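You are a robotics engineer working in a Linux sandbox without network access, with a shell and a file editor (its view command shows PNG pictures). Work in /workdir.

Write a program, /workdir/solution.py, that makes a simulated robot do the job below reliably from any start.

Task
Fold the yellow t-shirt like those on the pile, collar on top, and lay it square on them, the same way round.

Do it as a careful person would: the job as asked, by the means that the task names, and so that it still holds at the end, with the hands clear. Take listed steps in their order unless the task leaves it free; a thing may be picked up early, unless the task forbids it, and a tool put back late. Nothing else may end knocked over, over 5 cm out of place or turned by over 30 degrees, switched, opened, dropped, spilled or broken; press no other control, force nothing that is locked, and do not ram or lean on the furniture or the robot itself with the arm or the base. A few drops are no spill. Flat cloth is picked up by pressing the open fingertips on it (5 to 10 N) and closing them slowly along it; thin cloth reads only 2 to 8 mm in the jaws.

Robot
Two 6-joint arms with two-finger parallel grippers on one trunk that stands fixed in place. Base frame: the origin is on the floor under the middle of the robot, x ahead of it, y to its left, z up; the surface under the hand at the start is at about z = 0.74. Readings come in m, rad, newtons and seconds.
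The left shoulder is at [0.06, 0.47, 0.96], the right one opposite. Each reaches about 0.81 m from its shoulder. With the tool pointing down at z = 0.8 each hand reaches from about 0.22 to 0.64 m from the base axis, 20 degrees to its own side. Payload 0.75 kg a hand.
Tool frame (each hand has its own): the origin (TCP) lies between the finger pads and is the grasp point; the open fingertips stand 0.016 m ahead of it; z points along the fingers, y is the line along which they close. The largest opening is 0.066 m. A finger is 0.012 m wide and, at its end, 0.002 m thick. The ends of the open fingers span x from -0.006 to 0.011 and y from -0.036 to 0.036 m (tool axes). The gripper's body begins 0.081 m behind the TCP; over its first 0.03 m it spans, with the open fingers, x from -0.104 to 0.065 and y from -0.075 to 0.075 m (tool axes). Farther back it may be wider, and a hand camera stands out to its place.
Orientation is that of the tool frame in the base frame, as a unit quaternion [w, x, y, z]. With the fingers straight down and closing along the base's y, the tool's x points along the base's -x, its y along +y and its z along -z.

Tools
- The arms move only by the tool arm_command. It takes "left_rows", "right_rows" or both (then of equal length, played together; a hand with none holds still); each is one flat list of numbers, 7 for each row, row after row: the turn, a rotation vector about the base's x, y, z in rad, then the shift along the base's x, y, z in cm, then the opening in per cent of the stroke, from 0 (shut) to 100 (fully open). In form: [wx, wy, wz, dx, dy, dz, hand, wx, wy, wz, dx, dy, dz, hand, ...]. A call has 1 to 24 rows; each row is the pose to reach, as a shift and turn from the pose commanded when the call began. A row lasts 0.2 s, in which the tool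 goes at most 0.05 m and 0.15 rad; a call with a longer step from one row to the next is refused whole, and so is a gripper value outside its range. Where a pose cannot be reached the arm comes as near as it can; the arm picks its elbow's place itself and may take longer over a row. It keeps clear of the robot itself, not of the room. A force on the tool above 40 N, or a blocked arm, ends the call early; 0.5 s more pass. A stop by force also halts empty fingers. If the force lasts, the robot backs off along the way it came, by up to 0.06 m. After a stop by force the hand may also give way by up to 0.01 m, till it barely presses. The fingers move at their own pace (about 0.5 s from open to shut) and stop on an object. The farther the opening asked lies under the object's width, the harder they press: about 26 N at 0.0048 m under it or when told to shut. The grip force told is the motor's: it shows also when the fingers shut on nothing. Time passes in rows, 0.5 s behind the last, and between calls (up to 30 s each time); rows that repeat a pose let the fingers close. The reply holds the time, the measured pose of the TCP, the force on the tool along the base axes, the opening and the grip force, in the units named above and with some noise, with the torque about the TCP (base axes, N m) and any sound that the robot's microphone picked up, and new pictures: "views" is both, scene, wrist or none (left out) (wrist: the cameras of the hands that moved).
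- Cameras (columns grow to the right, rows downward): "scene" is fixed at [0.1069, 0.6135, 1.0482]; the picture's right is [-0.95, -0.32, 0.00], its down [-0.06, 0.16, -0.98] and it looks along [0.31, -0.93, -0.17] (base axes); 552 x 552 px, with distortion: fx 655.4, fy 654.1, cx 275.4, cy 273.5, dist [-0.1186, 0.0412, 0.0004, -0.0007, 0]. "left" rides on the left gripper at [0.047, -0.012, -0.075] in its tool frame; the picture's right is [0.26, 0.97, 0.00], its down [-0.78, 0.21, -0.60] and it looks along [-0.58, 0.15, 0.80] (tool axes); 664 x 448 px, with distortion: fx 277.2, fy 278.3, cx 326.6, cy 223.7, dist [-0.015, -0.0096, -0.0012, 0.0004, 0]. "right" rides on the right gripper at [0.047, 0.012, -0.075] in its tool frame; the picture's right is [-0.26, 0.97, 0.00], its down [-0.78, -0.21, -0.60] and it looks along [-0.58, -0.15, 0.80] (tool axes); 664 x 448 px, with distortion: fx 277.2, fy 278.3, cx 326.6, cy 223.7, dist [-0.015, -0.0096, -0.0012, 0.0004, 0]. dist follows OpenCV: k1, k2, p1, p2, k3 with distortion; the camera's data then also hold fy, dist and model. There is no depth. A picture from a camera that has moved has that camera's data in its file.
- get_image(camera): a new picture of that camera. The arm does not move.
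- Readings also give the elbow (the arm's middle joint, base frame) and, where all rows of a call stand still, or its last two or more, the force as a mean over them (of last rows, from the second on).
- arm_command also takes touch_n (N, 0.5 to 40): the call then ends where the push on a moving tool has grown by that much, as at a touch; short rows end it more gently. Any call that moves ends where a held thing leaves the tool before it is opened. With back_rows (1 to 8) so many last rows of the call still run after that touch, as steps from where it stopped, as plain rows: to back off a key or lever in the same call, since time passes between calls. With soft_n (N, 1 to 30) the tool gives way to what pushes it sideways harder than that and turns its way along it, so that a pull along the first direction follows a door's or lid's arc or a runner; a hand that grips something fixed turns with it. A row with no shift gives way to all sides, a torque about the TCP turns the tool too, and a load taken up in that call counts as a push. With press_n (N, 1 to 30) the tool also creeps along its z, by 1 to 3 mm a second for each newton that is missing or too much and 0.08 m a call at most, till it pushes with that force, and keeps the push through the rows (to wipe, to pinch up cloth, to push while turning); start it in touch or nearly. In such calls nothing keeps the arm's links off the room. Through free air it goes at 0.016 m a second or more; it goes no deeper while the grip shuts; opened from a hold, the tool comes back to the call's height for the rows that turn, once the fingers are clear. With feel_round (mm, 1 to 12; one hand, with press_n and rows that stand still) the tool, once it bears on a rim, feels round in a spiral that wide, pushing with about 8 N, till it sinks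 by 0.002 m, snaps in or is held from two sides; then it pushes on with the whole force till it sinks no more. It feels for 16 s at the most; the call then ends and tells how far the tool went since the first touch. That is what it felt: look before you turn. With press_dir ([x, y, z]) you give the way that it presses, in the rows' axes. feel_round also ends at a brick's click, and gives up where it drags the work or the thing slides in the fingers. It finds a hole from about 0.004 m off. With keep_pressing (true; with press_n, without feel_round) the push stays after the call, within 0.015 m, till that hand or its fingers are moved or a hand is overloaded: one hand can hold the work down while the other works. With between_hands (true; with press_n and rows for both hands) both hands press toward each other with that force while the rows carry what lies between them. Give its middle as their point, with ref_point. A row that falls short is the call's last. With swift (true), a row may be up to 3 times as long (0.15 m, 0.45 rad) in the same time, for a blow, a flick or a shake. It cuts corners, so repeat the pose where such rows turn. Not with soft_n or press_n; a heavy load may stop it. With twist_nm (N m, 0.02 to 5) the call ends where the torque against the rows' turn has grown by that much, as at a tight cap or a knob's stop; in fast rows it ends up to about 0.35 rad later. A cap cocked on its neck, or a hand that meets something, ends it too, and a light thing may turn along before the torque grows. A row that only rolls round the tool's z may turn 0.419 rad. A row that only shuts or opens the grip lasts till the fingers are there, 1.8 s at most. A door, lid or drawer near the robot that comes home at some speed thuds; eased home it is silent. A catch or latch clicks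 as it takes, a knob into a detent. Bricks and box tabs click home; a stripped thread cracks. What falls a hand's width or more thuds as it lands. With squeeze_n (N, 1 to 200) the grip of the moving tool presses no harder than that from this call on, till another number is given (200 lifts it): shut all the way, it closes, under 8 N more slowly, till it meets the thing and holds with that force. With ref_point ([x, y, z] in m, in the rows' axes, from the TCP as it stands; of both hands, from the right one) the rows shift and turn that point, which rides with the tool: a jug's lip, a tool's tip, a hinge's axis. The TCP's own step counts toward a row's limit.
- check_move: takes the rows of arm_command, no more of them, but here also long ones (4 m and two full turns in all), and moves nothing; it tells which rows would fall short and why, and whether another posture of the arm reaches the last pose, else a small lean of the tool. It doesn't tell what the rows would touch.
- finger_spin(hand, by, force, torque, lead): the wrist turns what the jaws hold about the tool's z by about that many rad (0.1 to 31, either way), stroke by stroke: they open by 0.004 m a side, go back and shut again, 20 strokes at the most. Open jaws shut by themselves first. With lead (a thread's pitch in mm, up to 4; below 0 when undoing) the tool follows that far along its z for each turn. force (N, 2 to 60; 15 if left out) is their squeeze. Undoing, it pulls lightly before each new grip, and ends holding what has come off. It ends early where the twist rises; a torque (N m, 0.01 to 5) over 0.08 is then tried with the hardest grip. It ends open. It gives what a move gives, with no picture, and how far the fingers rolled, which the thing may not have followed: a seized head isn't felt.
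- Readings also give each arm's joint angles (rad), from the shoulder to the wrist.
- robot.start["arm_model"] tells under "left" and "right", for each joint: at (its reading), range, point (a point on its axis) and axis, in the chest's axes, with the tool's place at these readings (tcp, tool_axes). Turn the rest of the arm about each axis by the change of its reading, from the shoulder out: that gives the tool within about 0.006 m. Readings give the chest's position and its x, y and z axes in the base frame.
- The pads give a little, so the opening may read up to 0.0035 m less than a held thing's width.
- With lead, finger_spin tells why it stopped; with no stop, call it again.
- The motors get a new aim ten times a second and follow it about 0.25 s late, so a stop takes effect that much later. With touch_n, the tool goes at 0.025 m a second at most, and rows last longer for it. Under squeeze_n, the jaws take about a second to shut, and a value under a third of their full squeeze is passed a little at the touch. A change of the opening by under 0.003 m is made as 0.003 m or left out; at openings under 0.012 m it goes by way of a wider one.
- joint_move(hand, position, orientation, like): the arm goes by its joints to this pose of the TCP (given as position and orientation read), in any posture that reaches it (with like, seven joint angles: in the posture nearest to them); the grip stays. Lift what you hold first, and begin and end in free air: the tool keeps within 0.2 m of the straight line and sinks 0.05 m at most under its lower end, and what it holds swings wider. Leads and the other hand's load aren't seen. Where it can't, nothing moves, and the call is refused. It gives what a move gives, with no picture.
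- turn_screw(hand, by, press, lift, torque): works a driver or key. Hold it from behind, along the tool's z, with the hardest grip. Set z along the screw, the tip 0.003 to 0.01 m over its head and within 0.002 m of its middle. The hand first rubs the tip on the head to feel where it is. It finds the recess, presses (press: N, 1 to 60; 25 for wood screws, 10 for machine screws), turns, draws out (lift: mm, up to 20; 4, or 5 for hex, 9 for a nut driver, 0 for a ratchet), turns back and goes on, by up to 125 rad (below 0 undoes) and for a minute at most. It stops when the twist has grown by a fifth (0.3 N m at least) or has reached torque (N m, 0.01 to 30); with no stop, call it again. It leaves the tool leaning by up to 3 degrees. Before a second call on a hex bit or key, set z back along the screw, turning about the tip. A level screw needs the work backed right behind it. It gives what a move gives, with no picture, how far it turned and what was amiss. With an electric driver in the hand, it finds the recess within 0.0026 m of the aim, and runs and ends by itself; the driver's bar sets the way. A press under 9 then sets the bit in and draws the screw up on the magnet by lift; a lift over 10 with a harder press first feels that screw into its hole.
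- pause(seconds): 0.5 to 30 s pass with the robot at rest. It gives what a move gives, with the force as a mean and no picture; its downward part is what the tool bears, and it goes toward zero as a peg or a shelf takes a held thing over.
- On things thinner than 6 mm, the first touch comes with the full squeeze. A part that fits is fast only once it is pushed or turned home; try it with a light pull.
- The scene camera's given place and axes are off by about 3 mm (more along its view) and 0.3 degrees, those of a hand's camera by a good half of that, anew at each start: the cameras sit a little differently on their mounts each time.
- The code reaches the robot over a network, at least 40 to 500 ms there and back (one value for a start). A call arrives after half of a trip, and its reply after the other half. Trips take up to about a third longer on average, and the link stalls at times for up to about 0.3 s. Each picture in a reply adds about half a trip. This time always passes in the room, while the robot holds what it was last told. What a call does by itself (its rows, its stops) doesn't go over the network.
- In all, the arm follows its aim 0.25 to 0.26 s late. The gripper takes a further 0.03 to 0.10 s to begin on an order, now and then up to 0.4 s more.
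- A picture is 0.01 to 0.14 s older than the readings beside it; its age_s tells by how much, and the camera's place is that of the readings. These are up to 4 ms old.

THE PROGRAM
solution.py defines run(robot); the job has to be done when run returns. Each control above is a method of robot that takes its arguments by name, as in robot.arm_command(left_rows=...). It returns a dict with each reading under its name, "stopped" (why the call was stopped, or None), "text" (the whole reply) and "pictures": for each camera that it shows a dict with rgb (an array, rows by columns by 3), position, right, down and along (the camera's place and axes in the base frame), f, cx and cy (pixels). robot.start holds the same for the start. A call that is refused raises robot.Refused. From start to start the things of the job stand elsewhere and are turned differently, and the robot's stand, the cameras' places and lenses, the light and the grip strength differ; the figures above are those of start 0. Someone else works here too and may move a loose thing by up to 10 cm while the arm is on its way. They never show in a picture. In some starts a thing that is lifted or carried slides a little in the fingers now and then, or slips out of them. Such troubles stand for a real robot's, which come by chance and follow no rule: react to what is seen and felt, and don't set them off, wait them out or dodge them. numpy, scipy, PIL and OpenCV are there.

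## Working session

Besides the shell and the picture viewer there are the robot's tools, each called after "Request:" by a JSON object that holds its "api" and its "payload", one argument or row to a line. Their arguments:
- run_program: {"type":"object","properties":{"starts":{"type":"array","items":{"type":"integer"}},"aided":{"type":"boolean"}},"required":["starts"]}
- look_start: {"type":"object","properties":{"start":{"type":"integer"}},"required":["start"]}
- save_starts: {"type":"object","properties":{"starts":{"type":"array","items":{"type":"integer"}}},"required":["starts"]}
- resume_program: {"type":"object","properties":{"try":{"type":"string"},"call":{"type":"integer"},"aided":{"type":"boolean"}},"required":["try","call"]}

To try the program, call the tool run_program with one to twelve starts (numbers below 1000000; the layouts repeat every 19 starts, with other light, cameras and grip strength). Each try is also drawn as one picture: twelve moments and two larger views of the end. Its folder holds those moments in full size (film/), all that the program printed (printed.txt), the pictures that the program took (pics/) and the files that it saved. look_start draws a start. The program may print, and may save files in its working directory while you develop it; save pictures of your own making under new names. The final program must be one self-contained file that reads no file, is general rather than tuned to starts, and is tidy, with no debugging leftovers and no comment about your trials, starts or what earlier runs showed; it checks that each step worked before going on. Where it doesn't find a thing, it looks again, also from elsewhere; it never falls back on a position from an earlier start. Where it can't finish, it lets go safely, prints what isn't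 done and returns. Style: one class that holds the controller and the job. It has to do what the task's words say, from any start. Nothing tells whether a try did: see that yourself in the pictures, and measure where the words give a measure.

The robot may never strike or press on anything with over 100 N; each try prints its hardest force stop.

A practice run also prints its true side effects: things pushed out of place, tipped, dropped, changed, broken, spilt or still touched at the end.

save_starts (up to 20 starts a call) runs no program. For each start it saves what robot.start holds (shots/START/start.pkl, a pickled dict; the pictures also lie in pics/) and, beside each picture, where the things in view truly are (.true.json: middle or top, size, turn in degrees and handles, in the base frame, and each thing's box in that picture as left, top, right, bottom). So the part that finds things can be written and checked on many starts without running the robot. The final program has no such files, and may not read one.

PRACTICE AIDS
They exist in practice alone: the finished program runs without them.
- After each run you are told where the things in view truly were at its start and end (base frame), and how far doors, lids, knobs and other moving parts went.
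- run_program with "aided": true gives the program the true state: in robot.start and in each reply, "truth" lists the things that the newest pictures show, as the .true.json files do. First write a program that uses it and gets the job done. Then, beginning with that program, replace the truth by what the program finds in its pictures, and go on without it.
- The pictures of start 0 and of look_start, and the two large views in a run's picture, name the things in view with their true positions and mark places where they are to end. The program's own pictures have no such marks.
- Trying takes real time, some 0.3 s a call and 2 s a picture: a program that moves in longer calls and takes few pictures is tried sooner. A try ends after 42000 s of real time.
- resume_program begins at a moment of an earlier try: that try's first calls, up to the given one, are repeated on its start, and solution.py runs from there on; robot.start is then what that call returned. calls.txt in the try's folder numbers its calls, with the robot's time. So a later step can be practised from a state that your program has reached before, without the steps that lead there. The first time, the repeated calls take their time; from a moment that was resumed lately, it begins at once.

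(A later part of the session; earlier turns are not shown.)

View /workdir/dev/s.png

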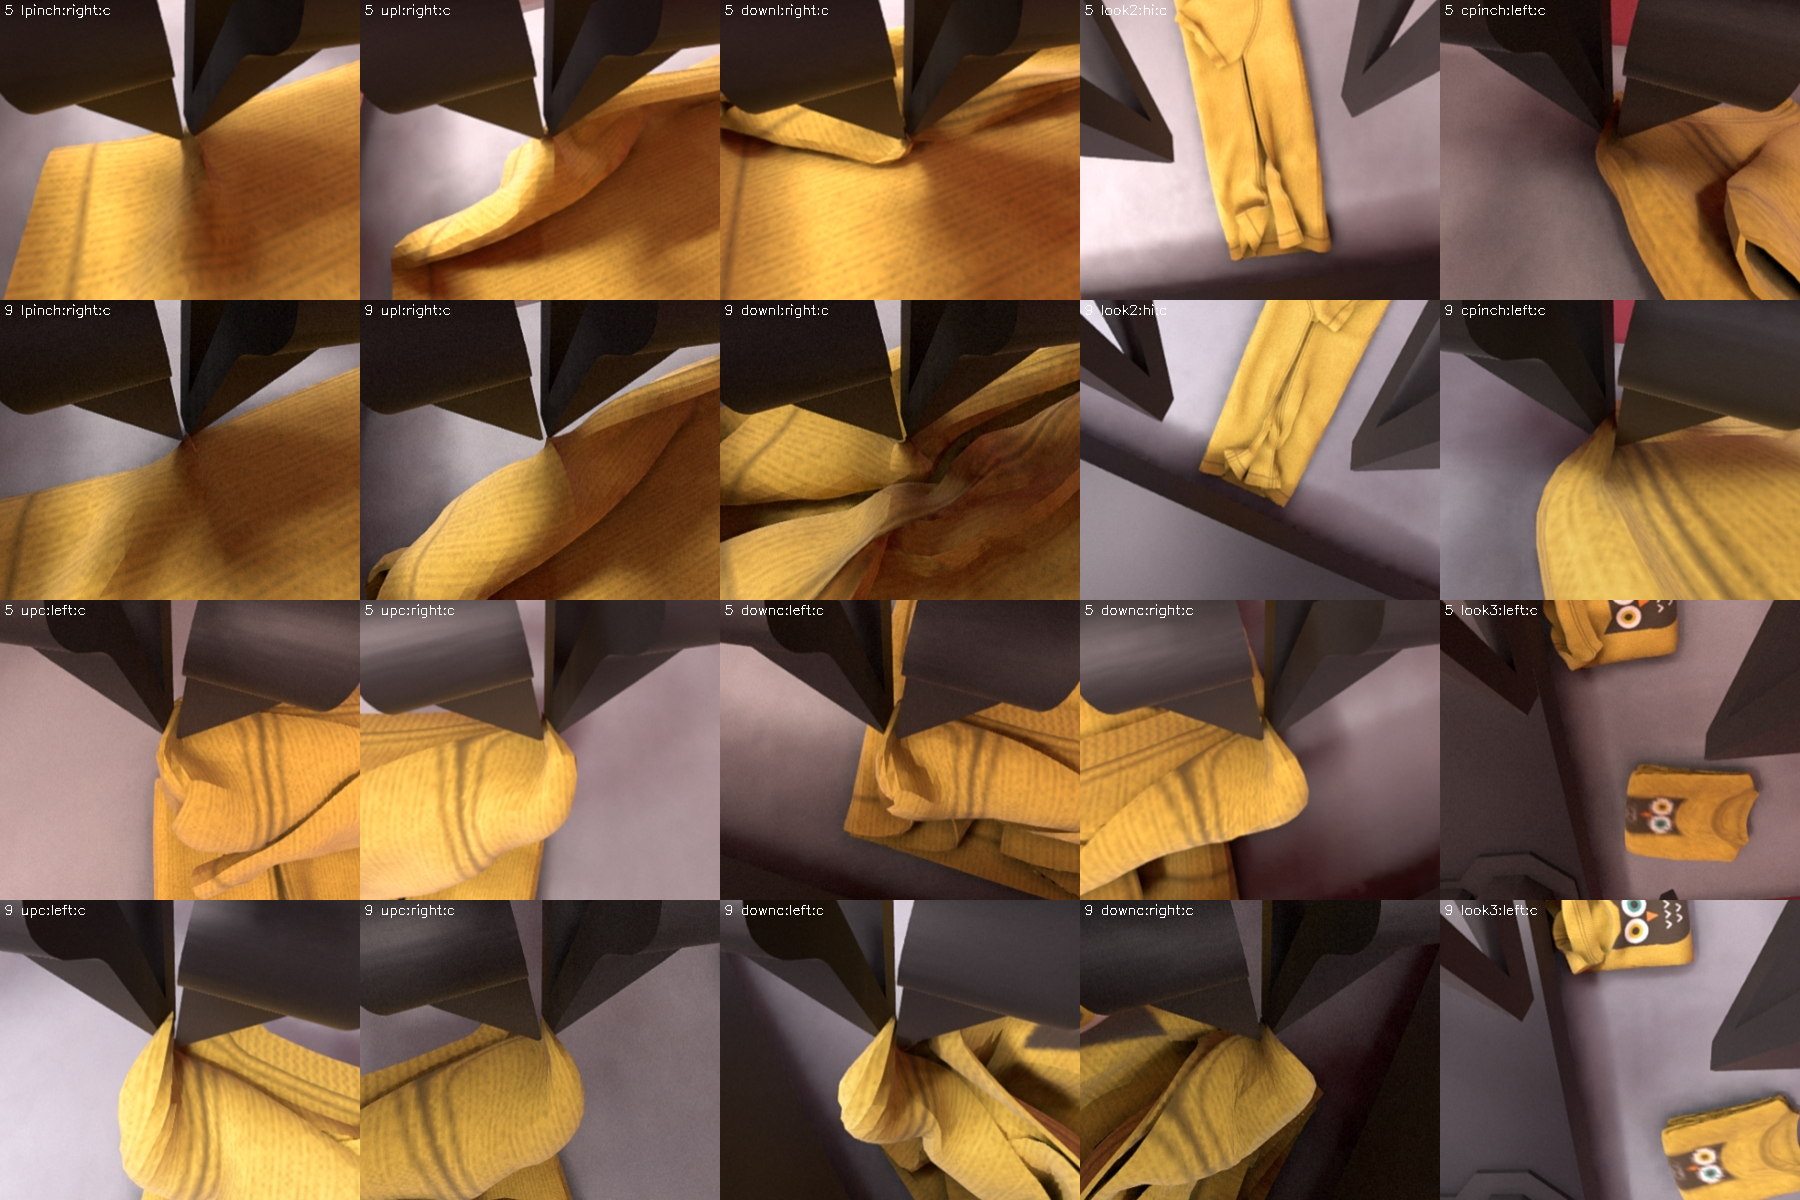

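```bash
cd /workdir; ls; ls runs | head -80; cat dev/base.py
```

```text
dev
pics
runs
shots
solution.py
start0
002_start7
003_start1
003_start15
003_start6
003_start8
004_start1
004_start12
004_start14
004_start4
004_start5
004_start6
004_start7
004_start9
005_start0
005_start1
005_start12
005_start13
005_start14
005_start15
005_start16
005_start4
005_start5
005_start6
005_start7
005_start9
006_start1
006_start12
006_start14
006_start4
006_start5
006_start6
006_start7
006_start9
import numpy as np, cv2, pickle, time
from scipy.spatial.transform import Rotation as Rot
DOWN=np.diag([-1.,1,-1])
def ori(yaw=0,lean=0,leandir=0):
    a=np.radians(leandir); ax=np.array([np.sin(a),-np.cos(a),0])
    return Rot.from_rotvec(ax*np.radians(lean)).as_matrix()@Rot.from_euler('z',yaw,degrees=True).as_matrix()@DOWN
def qmat(q): return Rot.from_quat([q[1],q[2],q[3],q[0]]).as_matrix()
def rv(R): return Rot.from_matrix(R).as_rotvec()
class Bot:
    def __init__(s,robot):
        s.r=robot; s.last=robot.start; s.cmd={}; s.grip={}; s.n=0; s.log=[]; s.t0=time.time(); s.f=open('trace.txt','w')
        for h in ('left','right'):
            s.cmd[h]=s.pose(h); s.grip[h]=100 if s.last[h+'_grip_width']>0.02 else 0
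    def pose(s,h): return np.array(s.last[h+'_position']),qmat(s.last[h+'_orientation'])
    def note(s,tag,rep,hs=('left','right')):
        s.last={**s.last,**rep}
        s.log.append((tag,{k:v for k,v in rep.items()},{h:s.cmd[h] for h in s.cmd}))
        t=f"[{tag}] t={rep.get('time')} real={time.time()-s.t0:.0f} stop={rep.get('stopped')}"
        for h in hs:
            p,R=s.pose(h)
            t+=f"\n    {h[0]} p={p.round(4)} cmd-p={((s.cmd[h][0]-p)*1000).round(1)} dR={np.degrees(rv(s.cmd[h][1]@R.T)).round(1)} F={s.last[h+'_contact_force']} w={s.last[h+'_grip_width']} g={s.last[h+'_grip_force']}"
        s.f.write(t+'\n'); s.f.flush()
    def save(s): pickle.dump(s.log,open('log.pkl','wb'))
    def go(s,tag='',v=0.04,w=0.13,minrows=1,hold=0,views=None,**kw):
        paths={h:kw.pop(h) for h in ('left','right') if h in kw}
        paths={h:(p if isinstance(p,list) else [p]) for h,p in paths.items()}
        K=len(next(iter(paths.values())))
        cur={h:(*s.cmd[h],s.grip[h]) for h in paths}; seq={h:[] for h in paths}
        for k in range(K):
            tgt={}; n=minrows
            for h in paths:
                p,R,g=paths[h][k]
                tgt[h]=(cur[h][0] if p is None else np.array(p,float),cur[h][1] if R is None else R,cur[h][2] if g is None else g)
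                n=max(n,int(np.ceil(np.linalg.norm(tgt[h][0]-cur[h][0])/v)),int(np.ceil(np.linalg.norm(rv(tgt[h][1]@cur[h][1].T))/w)))
            for h in paths:
                a,b=cur[h],tgt[h]; d=rv(b[1]@a[1].T)
                for i in range(1,n+1):
                    u=i/n; seq[h].append((a[0]+u*(b[0]-a[0]),Rot.from_rotvec(u*d).as_matrix()@a[1],a[2]+u*(b[2]-a[2])))
                cur[h]=b
        for h in seq: seq[h]+= [seq[h][-1]]*hold
        N=len(next(iter(seq.values())))
        for i in range(0,N,24):
            args={}
            for h in seq:
                p0,R0=s.cmd[h]; rows=[]
                for p,R,g in seq[h][i:i+24]: rows+=[*rv(R@R0.T),*((p-p0)*100),min(100,max(0,g))]
                args[h+'_rows']=[float(x) for x in rows]
            if views and i+24>=N: args['views']=views
            rep=s.r.arm_command(**args,**kw)
            for h in seq:
                p,R,g=seq[h][i:i+24][-1]; s.cmd[h]=(p,R); s.grip[h]=g
            s.note(tag,rep,list(seq))
            odd=[l for l in rep['text'].split('\n') if not l.startswith(('left_','right_','chest','time','left joints','right joints'))]
            if odd: s.f.write('    TEXT: '+str(odd)+'\n'); print(tag,str(odd)[:150])
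            if rep.get('stopped') or 'out of reach' in rep['text']:
                for h in seq: s.cmd[h]=s.pose(h)
                break
        return rep
    def pic(s,*cams):
        for c in cams:
            rep=s.r.get_image(camera=c); s.log.append(('pic_'+c,rep,dict(s.cmd)))
KEYS={0: (0.107, 0.614), 1: (0.326, 0.615), 2: (-0.348, 0.745), 3: (-0.11, -0.5), 4: (0.443, 0.549), 5: (0.638, 0.561), 6: (0.454, 0.603), 7: (0.632, 0.513), 8: (-0.036, 0.477), 9: (0.522, 0.59), 10: (-0.146, 0.452), 11: (-0.134, -0.488), 12: (0.57, 0.553), 13: (0.16, 0.6), 14: (0.444, 0.567), 15: (0.404, 0.638), 16: (0.534, 0.583), 17: (-0.15, -0.505), 18: (-0.066, 0.49)}

def which(robot):
    p=robot.get_image(camera='scene')['pictures']['scene']['position'][:2] if 'scene' not in robot.start.get('pictures',{}) else robot.start['pictures']['scene']['position'][:2]
    return min(KEYS,key=lambda k:np.linalg.norm(np.array(KEYS[k])-p))
SH={'left':np.array([.06,.47,.96]),'right':np.array([.06,-.47,.96])}
SG={'left':1,'right':-1}
Y0=-.0223
def reach(h,p,yaw,minlean=0,rmax=.575):
    d=np.array(p)-SH[h]; az=np.degrees(np.arctan2(d[1],d[0]))
    for lean in np.arange(minlean,60,1.):
        R=ori(yaw,lean,az)
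        if np.linalg.norm(d-.2*R[:,2])<rmax: break
    return R
def view(h):
    s=SG[h]; return ((.30,.16*s,1.12),ori(-50*s,-8,-50*s),100)
def pinch(b,spec,press=7,rows=8):
    """spec: hand -> (shift xy while closing)"""
    b.go('press',**{h:(None,None,None) for h in spec},minrows=7,press_n=press,press_dir=[0,0,-1])
    b.go('pinch',**{h:(b.cmd[h][0]+np.r_[spec[h],0],None,0) for h in spec},minrows=rows,hold=2,press_n=press,press_dir=[0,0,-1],views='both')
    for h in spec:
        p=b.cmd[h][0].copy(); p[2]=b.pose(h)[0][2]-.006; b.cmd[h]=(p,b.cmd[h][1])
PILES={0: (0.365, -0.436, 1.0), 1: (0.428, -0.442, 25.0), 2: (0.326, -0.366, 5.0), 3: (0.39, -0.423, -9.0), 4: (0.354, -0.459, 3.0), 5: (0.359, -0.391, -11.0), 6: (0.411, -0.396, 3.0), 7: (0.338, -0.36, 0.0), 8: (0.345, -0.434, -23.0), 9: (0.42, -0.429, 12.0), 10: (0.378, -0.439, 23.0), 11: (0.36, -0.429, -6.0), 12: (0.408, -0.432, -3.0), 13: (0.34, -0.441, 24.0), 14: (0.382, -0.425, 17.0), 15: (0.374, -0.437, -2.0), 16: (0.402, -0.404, -3.0), 17: (0.417, -0.408, -6.0), 18: (0.396, -0.398, -1.0)}

def rot(v): return Rot.from_rotvec(v).as_matrix()
def dirn(yaw): a=np.radians(yaw); return np.array([-np.sin(a),np.cos(a)])
def vpose(x,g=100): return (np.array(x[:3]),rot([x[4],x[5],0])@ori(x[3]),g)
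VIEW={('left','shirt'):[.259,.238,1.2,-9.8,-.541,.471],('left','strip'):[.325,.048,1.067,7.7,-.399,.536],('left','packet'):[.302,-.049,1.096,67,-.889,.169],
('right','shirt'):[.267,-.3,1.151,11.2,.604,.499],('right','strip'):[.375,-.094,1.029,6.2,.309,.502],('right','packet'):[.302,.007,1.088,-67.6,.9,.168]}
def level(h,p,yaw,lean0=0,rmax=.58):
    """lean about the closing axis, the least that reaches"""
    d=np.array(p)-SH[h]
    for k in range(0,60):
        for lean in (lean0+k,lean0-k):
            R=ori(yaw,lean,yaw)
            if np.linalg.norm(d-.2*R[:,2])<rmax: return R
    raise ValueError('unreachable')
def within(h,p,R0,rmax=.58):
    dd=np.array(p)-SH[h]; az=np.degrees(np.arctan2(dd[1],dd[0]))
    for lean in range(70):
        R=ori(0,lean,az)@DOWN@R0
        if np.linalg.norm(dd-.2*R[:,2])<rmax: return R
    raise ValueError('unreachable')
def arcp(p0,p1,top,end,n=6,z0=.760):
    return [np.r_[p0+(p1-p0)*u,z0+top*np.sin(np.pi*u)+end*u] for u in np.linspace(0,1,n+1)[1:]]
def grab2(b,tag,G,zs=.771,zh=.81,press=7):
    """G: hand -> (anchor xy: where the resting finger stands, unit vector to the other finger, R, opening %)"""
    mid={h:g[0]+g[1]*g[3]*.00033 for h,g in G.items()}
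    b.go(tag+'over',**{h:[(np.r_[mid[h],zh],g[2],g[3]),(np.r_[mid[h],zs],None,None)] for h,g in G.items()})
    b.go(tag+'press',**{h:(None,None,None) for h in G},minrows=6,press_n=press,press_dir=[0,0,-1])
    b.go(tag+'pinch',**{h:(np.r_[g[0],b.cmd[h][0][2]],None,0) for h,g in G.items()},minrows=7,hold=1,press_n=press,press_dir=[0,0,-1],views='wrist')
    for h in G:
        p=b.cmd[h][0].copy(); p[2]=b.pose(h)[0][2]-.005; b.cmd[h]=(p,b.cmd[h][1])
```

```bash
cd /workdir; cat dev/e5.py; cat dev/mock.py; cat dev/cmp.py; cat dev/lib.py; cat dev/kin.py
```

```text
def side(b,h,c=.094,u=.26,ins=.014,op=45,D=.032,top=.75,htop=1.,over=.003,hover=.008,end=.03,hend=.014,hl=0):
    s=SG[h]; f='right' if h=='left' else 'left'; t=h[0]
    e=np.array([.495,Y0+s*.232]); n=dirn(24*s)*s; m=e-n*D
    hm=np.array([u+op*.00033,Y0+s*(.1675-ins)]); Rh=level(f,np.r_[hm,.76],85*s)
    b.go('pre'+t,**{h:(np.r_[m,.88],within(h,np.r_[m,.88],ori(24*s)),60),f:((.29,Y0,.88),level(f,(.29,Y0,.88),70*s),op)})
    grab2(b,t,{h:(m,n,level(h,np.r_[m,.76],24*s),60),f:(hm,-dirn(85*s)*np.sign(dirn(85*s)[0]),Rh,op)})
    d=abs(m[1]-Y0)-c; ps=arcp(m,np.array([m[0],Y0+s*(c-d-over)]),top*d,end)
    dh=abs(hm[1]-Y0)-c; ph=arcp(hm,np.array([hm[0],Y0+s*(c-dh-hover)]),htop*dh,hend)
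    A=[(p,within(h,p,ori(24*s*(1-2*(i+1)/6))),0) for i,p in enumerate(ps)]
    B=[(p,rot([s*np.radians(hl)*(i+1)/6,0,0])@Rh,0) for i,p in enumerate(ph)]
    b.go('up'+t,**{h:A[:3],f:B[:3]},v=.025,views='both')
    b.go('down'+t,**{h:A[3:],f:B[3:]},v=.025,views='both')
    p,R=b.cmd[h]; q=p+[-.012,-s*.025,.01]; R2=within(h,q,R,.585); r=b.cmd[f][0]
    b.go('open'+t,**{h:[(p+[0,0,.002],None,35),(p+[-.002,-.004*s,.004],None,45),(q,R2,45),(q+[-.01,0,.03],None,45),(q+[-.05,.06*s,.09],None,60)],
                     f:[(r+[0,0,.002],None,25),(r+[0,-.003*s,.004],None,35),(r+[0,-.015*s,.012],None,35),(r+[0,-.025*s,.035],None,35),(r+[.02,-.08*s,.10],None,60)]},v=.025)
def look(b,tag,h='left',what='strip'):
    f='right' if h=='left' else 'left'
    b.go(tag,**{h:vpose(VIEW[h,what]),f:((.33,.25*SG[f],1.05),ori(-30*SG[f]),100)},v=.048,w=.145,hold=1,views='both')
def half(b,D=.035,top=.75,xe=.235,end=.03,back=20,op=65,yawe=36):
    G={};P={}
    for h in SG:
        s=SG[h]; n=dirn(-36*s)*s; m=np.array([.618,Y0+s*.090])-n*D
        G[h]=(m,n,level(h,np.r_[m+n*.02,.76],-36*s),op)
        ps=arcp(m,np.array([xe,m[1]]),top*(m[0]-xe)/2,end,8); P[h]=[]
        for i,p in enumerate(ps):
            k=(i+1)/8; P[h].append((p,within(h,p,rot([0,np.radians(back)*max(0,2*k-1),0])@ori(s*(-36+(36+yawe)*k))),0))
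    b.go('preh',**{h:(np.r_[G[h][0]+[-.04,.05*SG[h]],.87],G[h][2],op) for h in G})
    grab2(b,'c',G,zs=.78,zh=.82)
    b.go('upc',**{h:P[h][:4] for h in P},v=.03,views='both')
    b.go('downc',**{h:P[h][4:] for h in P},v=.03,views='both')
    b.go('openc',**{h:[(b.cmd[h][0]+[0,0,.002],None,40),(b.cmd[h][0]+[0,.004*SG[h],.006],None,50),(b.cmd[h][0]+[0,.025*SG[h],.03],None,50),(b.cmd[h][0]+[.04,.08*SG[h],.10],None,60)] for h in P},v=.025)
def run(robot):
    b=Bot(robot); k=which(robot)
    try:
        S,C={1:({},{}),
           4:(dict(op=30),dict(D=.045,op=80)),
           5:(dict(ins=.008),dict(yawe=0)),
           6:(dict(ins=.02,hl=10),dict(top=.55)),
           7:(dict(htop=.7,top=.6),dict(top=.95)),
           9:(dict(hover=.018),dict(end=.05)),
           12:(dict(op=60,u=.265),dict(xe=.225,back=25)),
           14:(dict(hend=.03,end=.045),dict(D=.028,op=55))}[k]
        for h in (('left','right') if k in (1,5,7,12) else ('right','left')):
            side(b,h,**S); look(b,'look1' if not b.n else 'look2',h); b.n+=1
        half(b,**C); look(b,'look3','left','packet')
    finally: b.save()
import sys,pickle,numpy as np,os
sys.path.insert(0,'/workdir/dev')
from kin import ik,fk,Rot
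class Mock:
    class Refused(Exception): pass
    def __init__(s,k,verbose=False):
        s.start=pickle.load(open(f'/workdir/shots/{k}/start.pkl','rb')); s.t=0; s.v=verbose
        s.st={h:[np.array(s.start[h+'_position']),Rot.from_quat(np.roll(s.start[h+'_orientation'],-1)).as_matrix(),np.array(s.start[h+'_joint angles'])] for h in ('left','right')}; s.n=0
    def arm_command(s,views=None,press_n=None,**kw):
        s.n+=1
        for h in ('left','right'):
            rows=kw.get(h+'_rows')
            if rows is None: continue
            rows=np.array(rows).reshape(-1,7); assert len(rows)<=24; p0,R0,q=s.st[h]; pp,RR=p0,R0; n=len(rows)
            for i,r in enumerate(rows):
                p=p0+r[3:6]/100; R=Rot.from_rotvec(r[:3]).as_matrix()@R0
                assert np.linalg.norm(p-pp)<=.0501 and Rot.from_matrix(R@RR.T).magnitude()<=.1501
                pp,RR=p,R; q1,e=ik(h,p,R,q)
                if e>1e-3 or abs(q1-q).max()>.45: print('  call',s.n,h,'row',i,'err %.3f'%e,'jump %.2f'%abs(q1-q).max(),p.round(3),q1.round(2))
                q=q1
            if press_n: p=p.copy(); p[2]=min(p[2],.758)
            s.st[h]=[p,R,q]
        s.t+=n*.2+.5
        out=dict(s.start); out['time']=s.t; out['text']='time'
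        for h in s.st:
            out[h+'_position']=s.st[h][0].tolist(); out[h+'_orientation']=np.roll(Rot.from_matrix(s.st[h][1]).as_quat(),1).tolist(); out[h+'_joint angles']=s.st[h][2].tolist()
        return out
    def get_image(s,camera): return s.start
if __name__=='__main__':
    src=open('/workdir/solution.py').read(); os.makedirs('/tmp/mock',exist_ok=True); os.chdir('/tmp/mock')
    for k in sys.argv[1:]:
        ns={}; exec(src,ns); m=Mock(int(k)); ns['run'](m); print('start',k,'time %.1f'%m.t)
import sys,cv2,numpy as np,pickle,glob,re
sys.path.insert(0,'dev')
from lib import *
# usage: cmp.py runglob H spec...   spec = tag:cam[:o]  (rows = runs, columns = specs)
runs=sorted(glob.glob('runs/'+sys.argv[1]),key=lambda s:(s[:8],int(re.findall(r'start(\d+)',s)[0])));H=int(sys.argv[2]); rows=[]
specs=[a for a in sys.argv[3:] if not a.startswith('/')]; per=int(([a[1:] for a in sys.argv[3:] if a.startswith('/')] or [1])[0])
for r in runs:
    L=pickle.load(open(r+'/log.pkl','rb')); row=[]
    for sp in specs:
        a=sp.split(':'); c=[x[1]['pictures'][cam] for x in L if x[0]==a[0] for cam in ([a[1]] if a[1]!='hi' else [max(('left','right'),key=lambda h:-abs(x[1][h+'_position'][1]))]) if cam in (x[1].get('pictures') or {})]
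        mode=a[2] if len(a)>2 else ''
        W=int(H*(1 if a[1]=='scene' and mode=='' else 1.0 if mode=='o' else 1.6 if mode=='O' else 1.2 if mode=='c' else 1.48))
        if not c: im=np.zeros((H,W,3),np.uint8)
        else:
            c=c[-1]
            if mode=='o': im=ortho(c,z=.748,res=.56/H,xr=(.15,.71),yr=(-.33,.23))
            elif mode=='O': im=ortho(c,z=.748,res=.56/H,xr=(.15,.71),yr=(-.66,.236))
            elif mode=='c': im=c['rgb'][300::-1,507:147:-1,::-1]
            else: im=c['rgb'][:,:,::-1] if a[1]=='scene' else c['rgb'][::-1,::-1,::-1]
            im=cv2.resize(np.ascontiguousarray(im),(W,H),interpolation=cv2.INTER_AREA)
        cv2.putText(im,r.split('start')[1]+' '+sp,(4,14),0,0.45,(255,255,255),1); row.append(im)
    rows.append(np.hstack(row))
while len(rows)%per: rows.append(np.zeros_like(rows[0]))
cv2.imwrite('dev/s.png',np.vstack([np.hstack(rows[i:i+per]) for i in range(0,len(rows),per)]))
import cv2, numpy as np, pickle, json
def proj(cam,P):
    P=np.asarray(P,float); d=P-np.asarray(cam['position'])
    X=d@np.asarray(cam['right']);Y=d@np.asarray(cam['down']);Z=d@np.asarray(cam['along'])
    Zs=np.where(Z>1e-3,Z,np.nan)
    x=X/Zs;y=Y/Zs;r2=x*x+y*y
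    k1,k2,p1,p2,k3=cam['dist']
    f=1+k1*r2+k2*r2*r2+k3*r2**3
    xd=x*f+2*p1*x*y+p2*(r2+2*x*x); yd=y*f+p1*(r2+2*y*y)+2*p2*x*y
    bad=~(r2<2.6)
    u=np.where(bad,-1e4,cam['f']*xd+cam['cx']);v=np.where(bad,-1e4,cam['fy']*yd+cam['cy'])
    return np.stack([u,v],-1)
def ortho(cam,z=0.742,res=0.002,xr=(0.1,0.85),yr=(-0.7,0.5),rgb=None):
    xs=np.arange(xr[1],xr[0],-res);ys=np.arange(yr[1],yr[0],-res)
    X,Y=np.meshgrid(xs,ys,indexing='ij')
    uv=proj(cam,np.stack([X,Y,np.full_like(X,z)],-1)).astype(np.float32)
    im=cv2.remap(cam['rgb'] if rgb is None else rgb,uv[...,0],uv[...,1],cv2.INTER_LINEAR)
    return im[:,:,::-1].copy()
def topx(p,res=0.002,xr=(0.1,0.85),yr=(-0.7,0.5)):
    return (int(round((yr[1]-p[1])/res)),int(round((xr[1]-p[0])/res)))
def loadpic(path):
    c=json.load(open(path[:-4]+'.json')); c['rgb']=cv2.imread(path)[:,:,::-1].copy(); return c
import numpy as np, pickle
from scipy.spatial.transform import Rotation as Rot
from scipy.optimize import least_squares
s=pickle.load(open('/workdir/shots/0/start.pkl','rb'))
M=s['arm_model']
def fk(side,q,model=None,pts=False):
    m=(model or M)[side]; R=np.eye(3); t=np.zeros(3); P=[]
    for i in range(7):
        a=np.array(m['axis'][i]); p=np.array(m['point'][i])
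        P.append(R@p+t+[0,0,.96])
        if np.linalg.norm(a)<.5: continue
        Ri=Rot.from_rotvec(a/np.linalg.norm(a)*(q[i]-m['at'][i])).as_matrix()
        t=t+R@(p-Ri@p); R=R@Ri
    T=np.array(m['tool_axes']).T
    out=R@np.array(m['tcp'])+t+[0,0,.96],R@T
    return (*out,P) if pts else out
def ik(side,p,R,q0=None):
    m=M[side]; idx=[0,1,3,4,5,6]; q=np.array(m['at'] if q0 is None else q0,float)
    lo=np.array(m['range'])[idx,0];hi=np.array(m['range'])[idx,1]
    def f(x):
        q[idx]=x; pp,RR=fk(side,q)
        return np.r_[pp-p,0.2*Rot.from_matrix(RR@R.T).as_rotvec()]
    r=least_squares(f,np.clip(q[idx],lo+1e-4,hi-1e-4),bounds=(lo,hi)); q[idx]=r.x
    return q.copy(),np.linalg.norm(r.fun)
DOWN=np.diag([-1.,1,-1])
def ori(yaw=0,lean=0,leandir=0):
    a=np.radians(leandir); ax=np.array([np.sin(a),-np.cos(a),0])
    return Rot.from_rotvec(ax*np.radians(lean)).as_matrix()@Rot.from_euler('z',yaw,degrees=True).as_matrix()@DOWN
if __name__=='__main__':
    for sd in M:
        m=M[sd];P=np.array(m['point'])
        print(sd,np.linalg.norm(P[3]-P[1]),np.linalg.norm(P[5]-P[3]),np.linalg.norm(np.array(m['tcp'])-P[5]))
        print(fk(sd,[0,0,0,np.pi/2,0,0,0]), fk(sd,m['at']))
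    sh={'left':np.array([.06,.47]),'right':np.array([.06,-.47])}
    for sd in ['left']:
      for r in [0.5,0.55,0.58,0.6,0.62,0.65,0.68,0.7,0.72,0.75,.78]:
        for lean in range(0,91,5):
            p=np.r_[sh[sd]+r*np.array([np.cos(-.7),np.sin(-.7)]),0.755]
            q,e=ik(sd,p,ori(-40,lean,np.degrees(-.7)))
            if e<1e-4 and q[3]>0.25: print(r,lean,q.round(2)); break
```

View /workdir/start0/pics/000_scene.png

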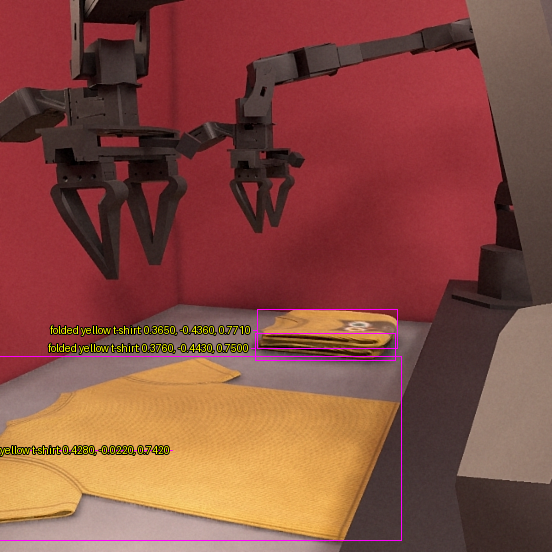

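```bash
cd /workdir; python3 dev/cmp.py '006_*' 235 look1:hi:o look2:hi:o upc:scene downc:scene look3:left:o look3:scene; ls runs/006_start1 runs/006_start1/film; cat runs/006_start1/printed.txt | head -30
```

```text
runs/006_start1:
calls.txt
film
film.png
log.pkl
pics
printed.txt
solution.py
trace.txt

runs/006_start1/film:
00_0s.png
01_5s.png
02_13s.png
03_22s.png
04_27s.png
05_35s.png
06_38s.png
07_44s.png
08_49s.png
09_60s.png
10_66s.png
11_67s.png
```

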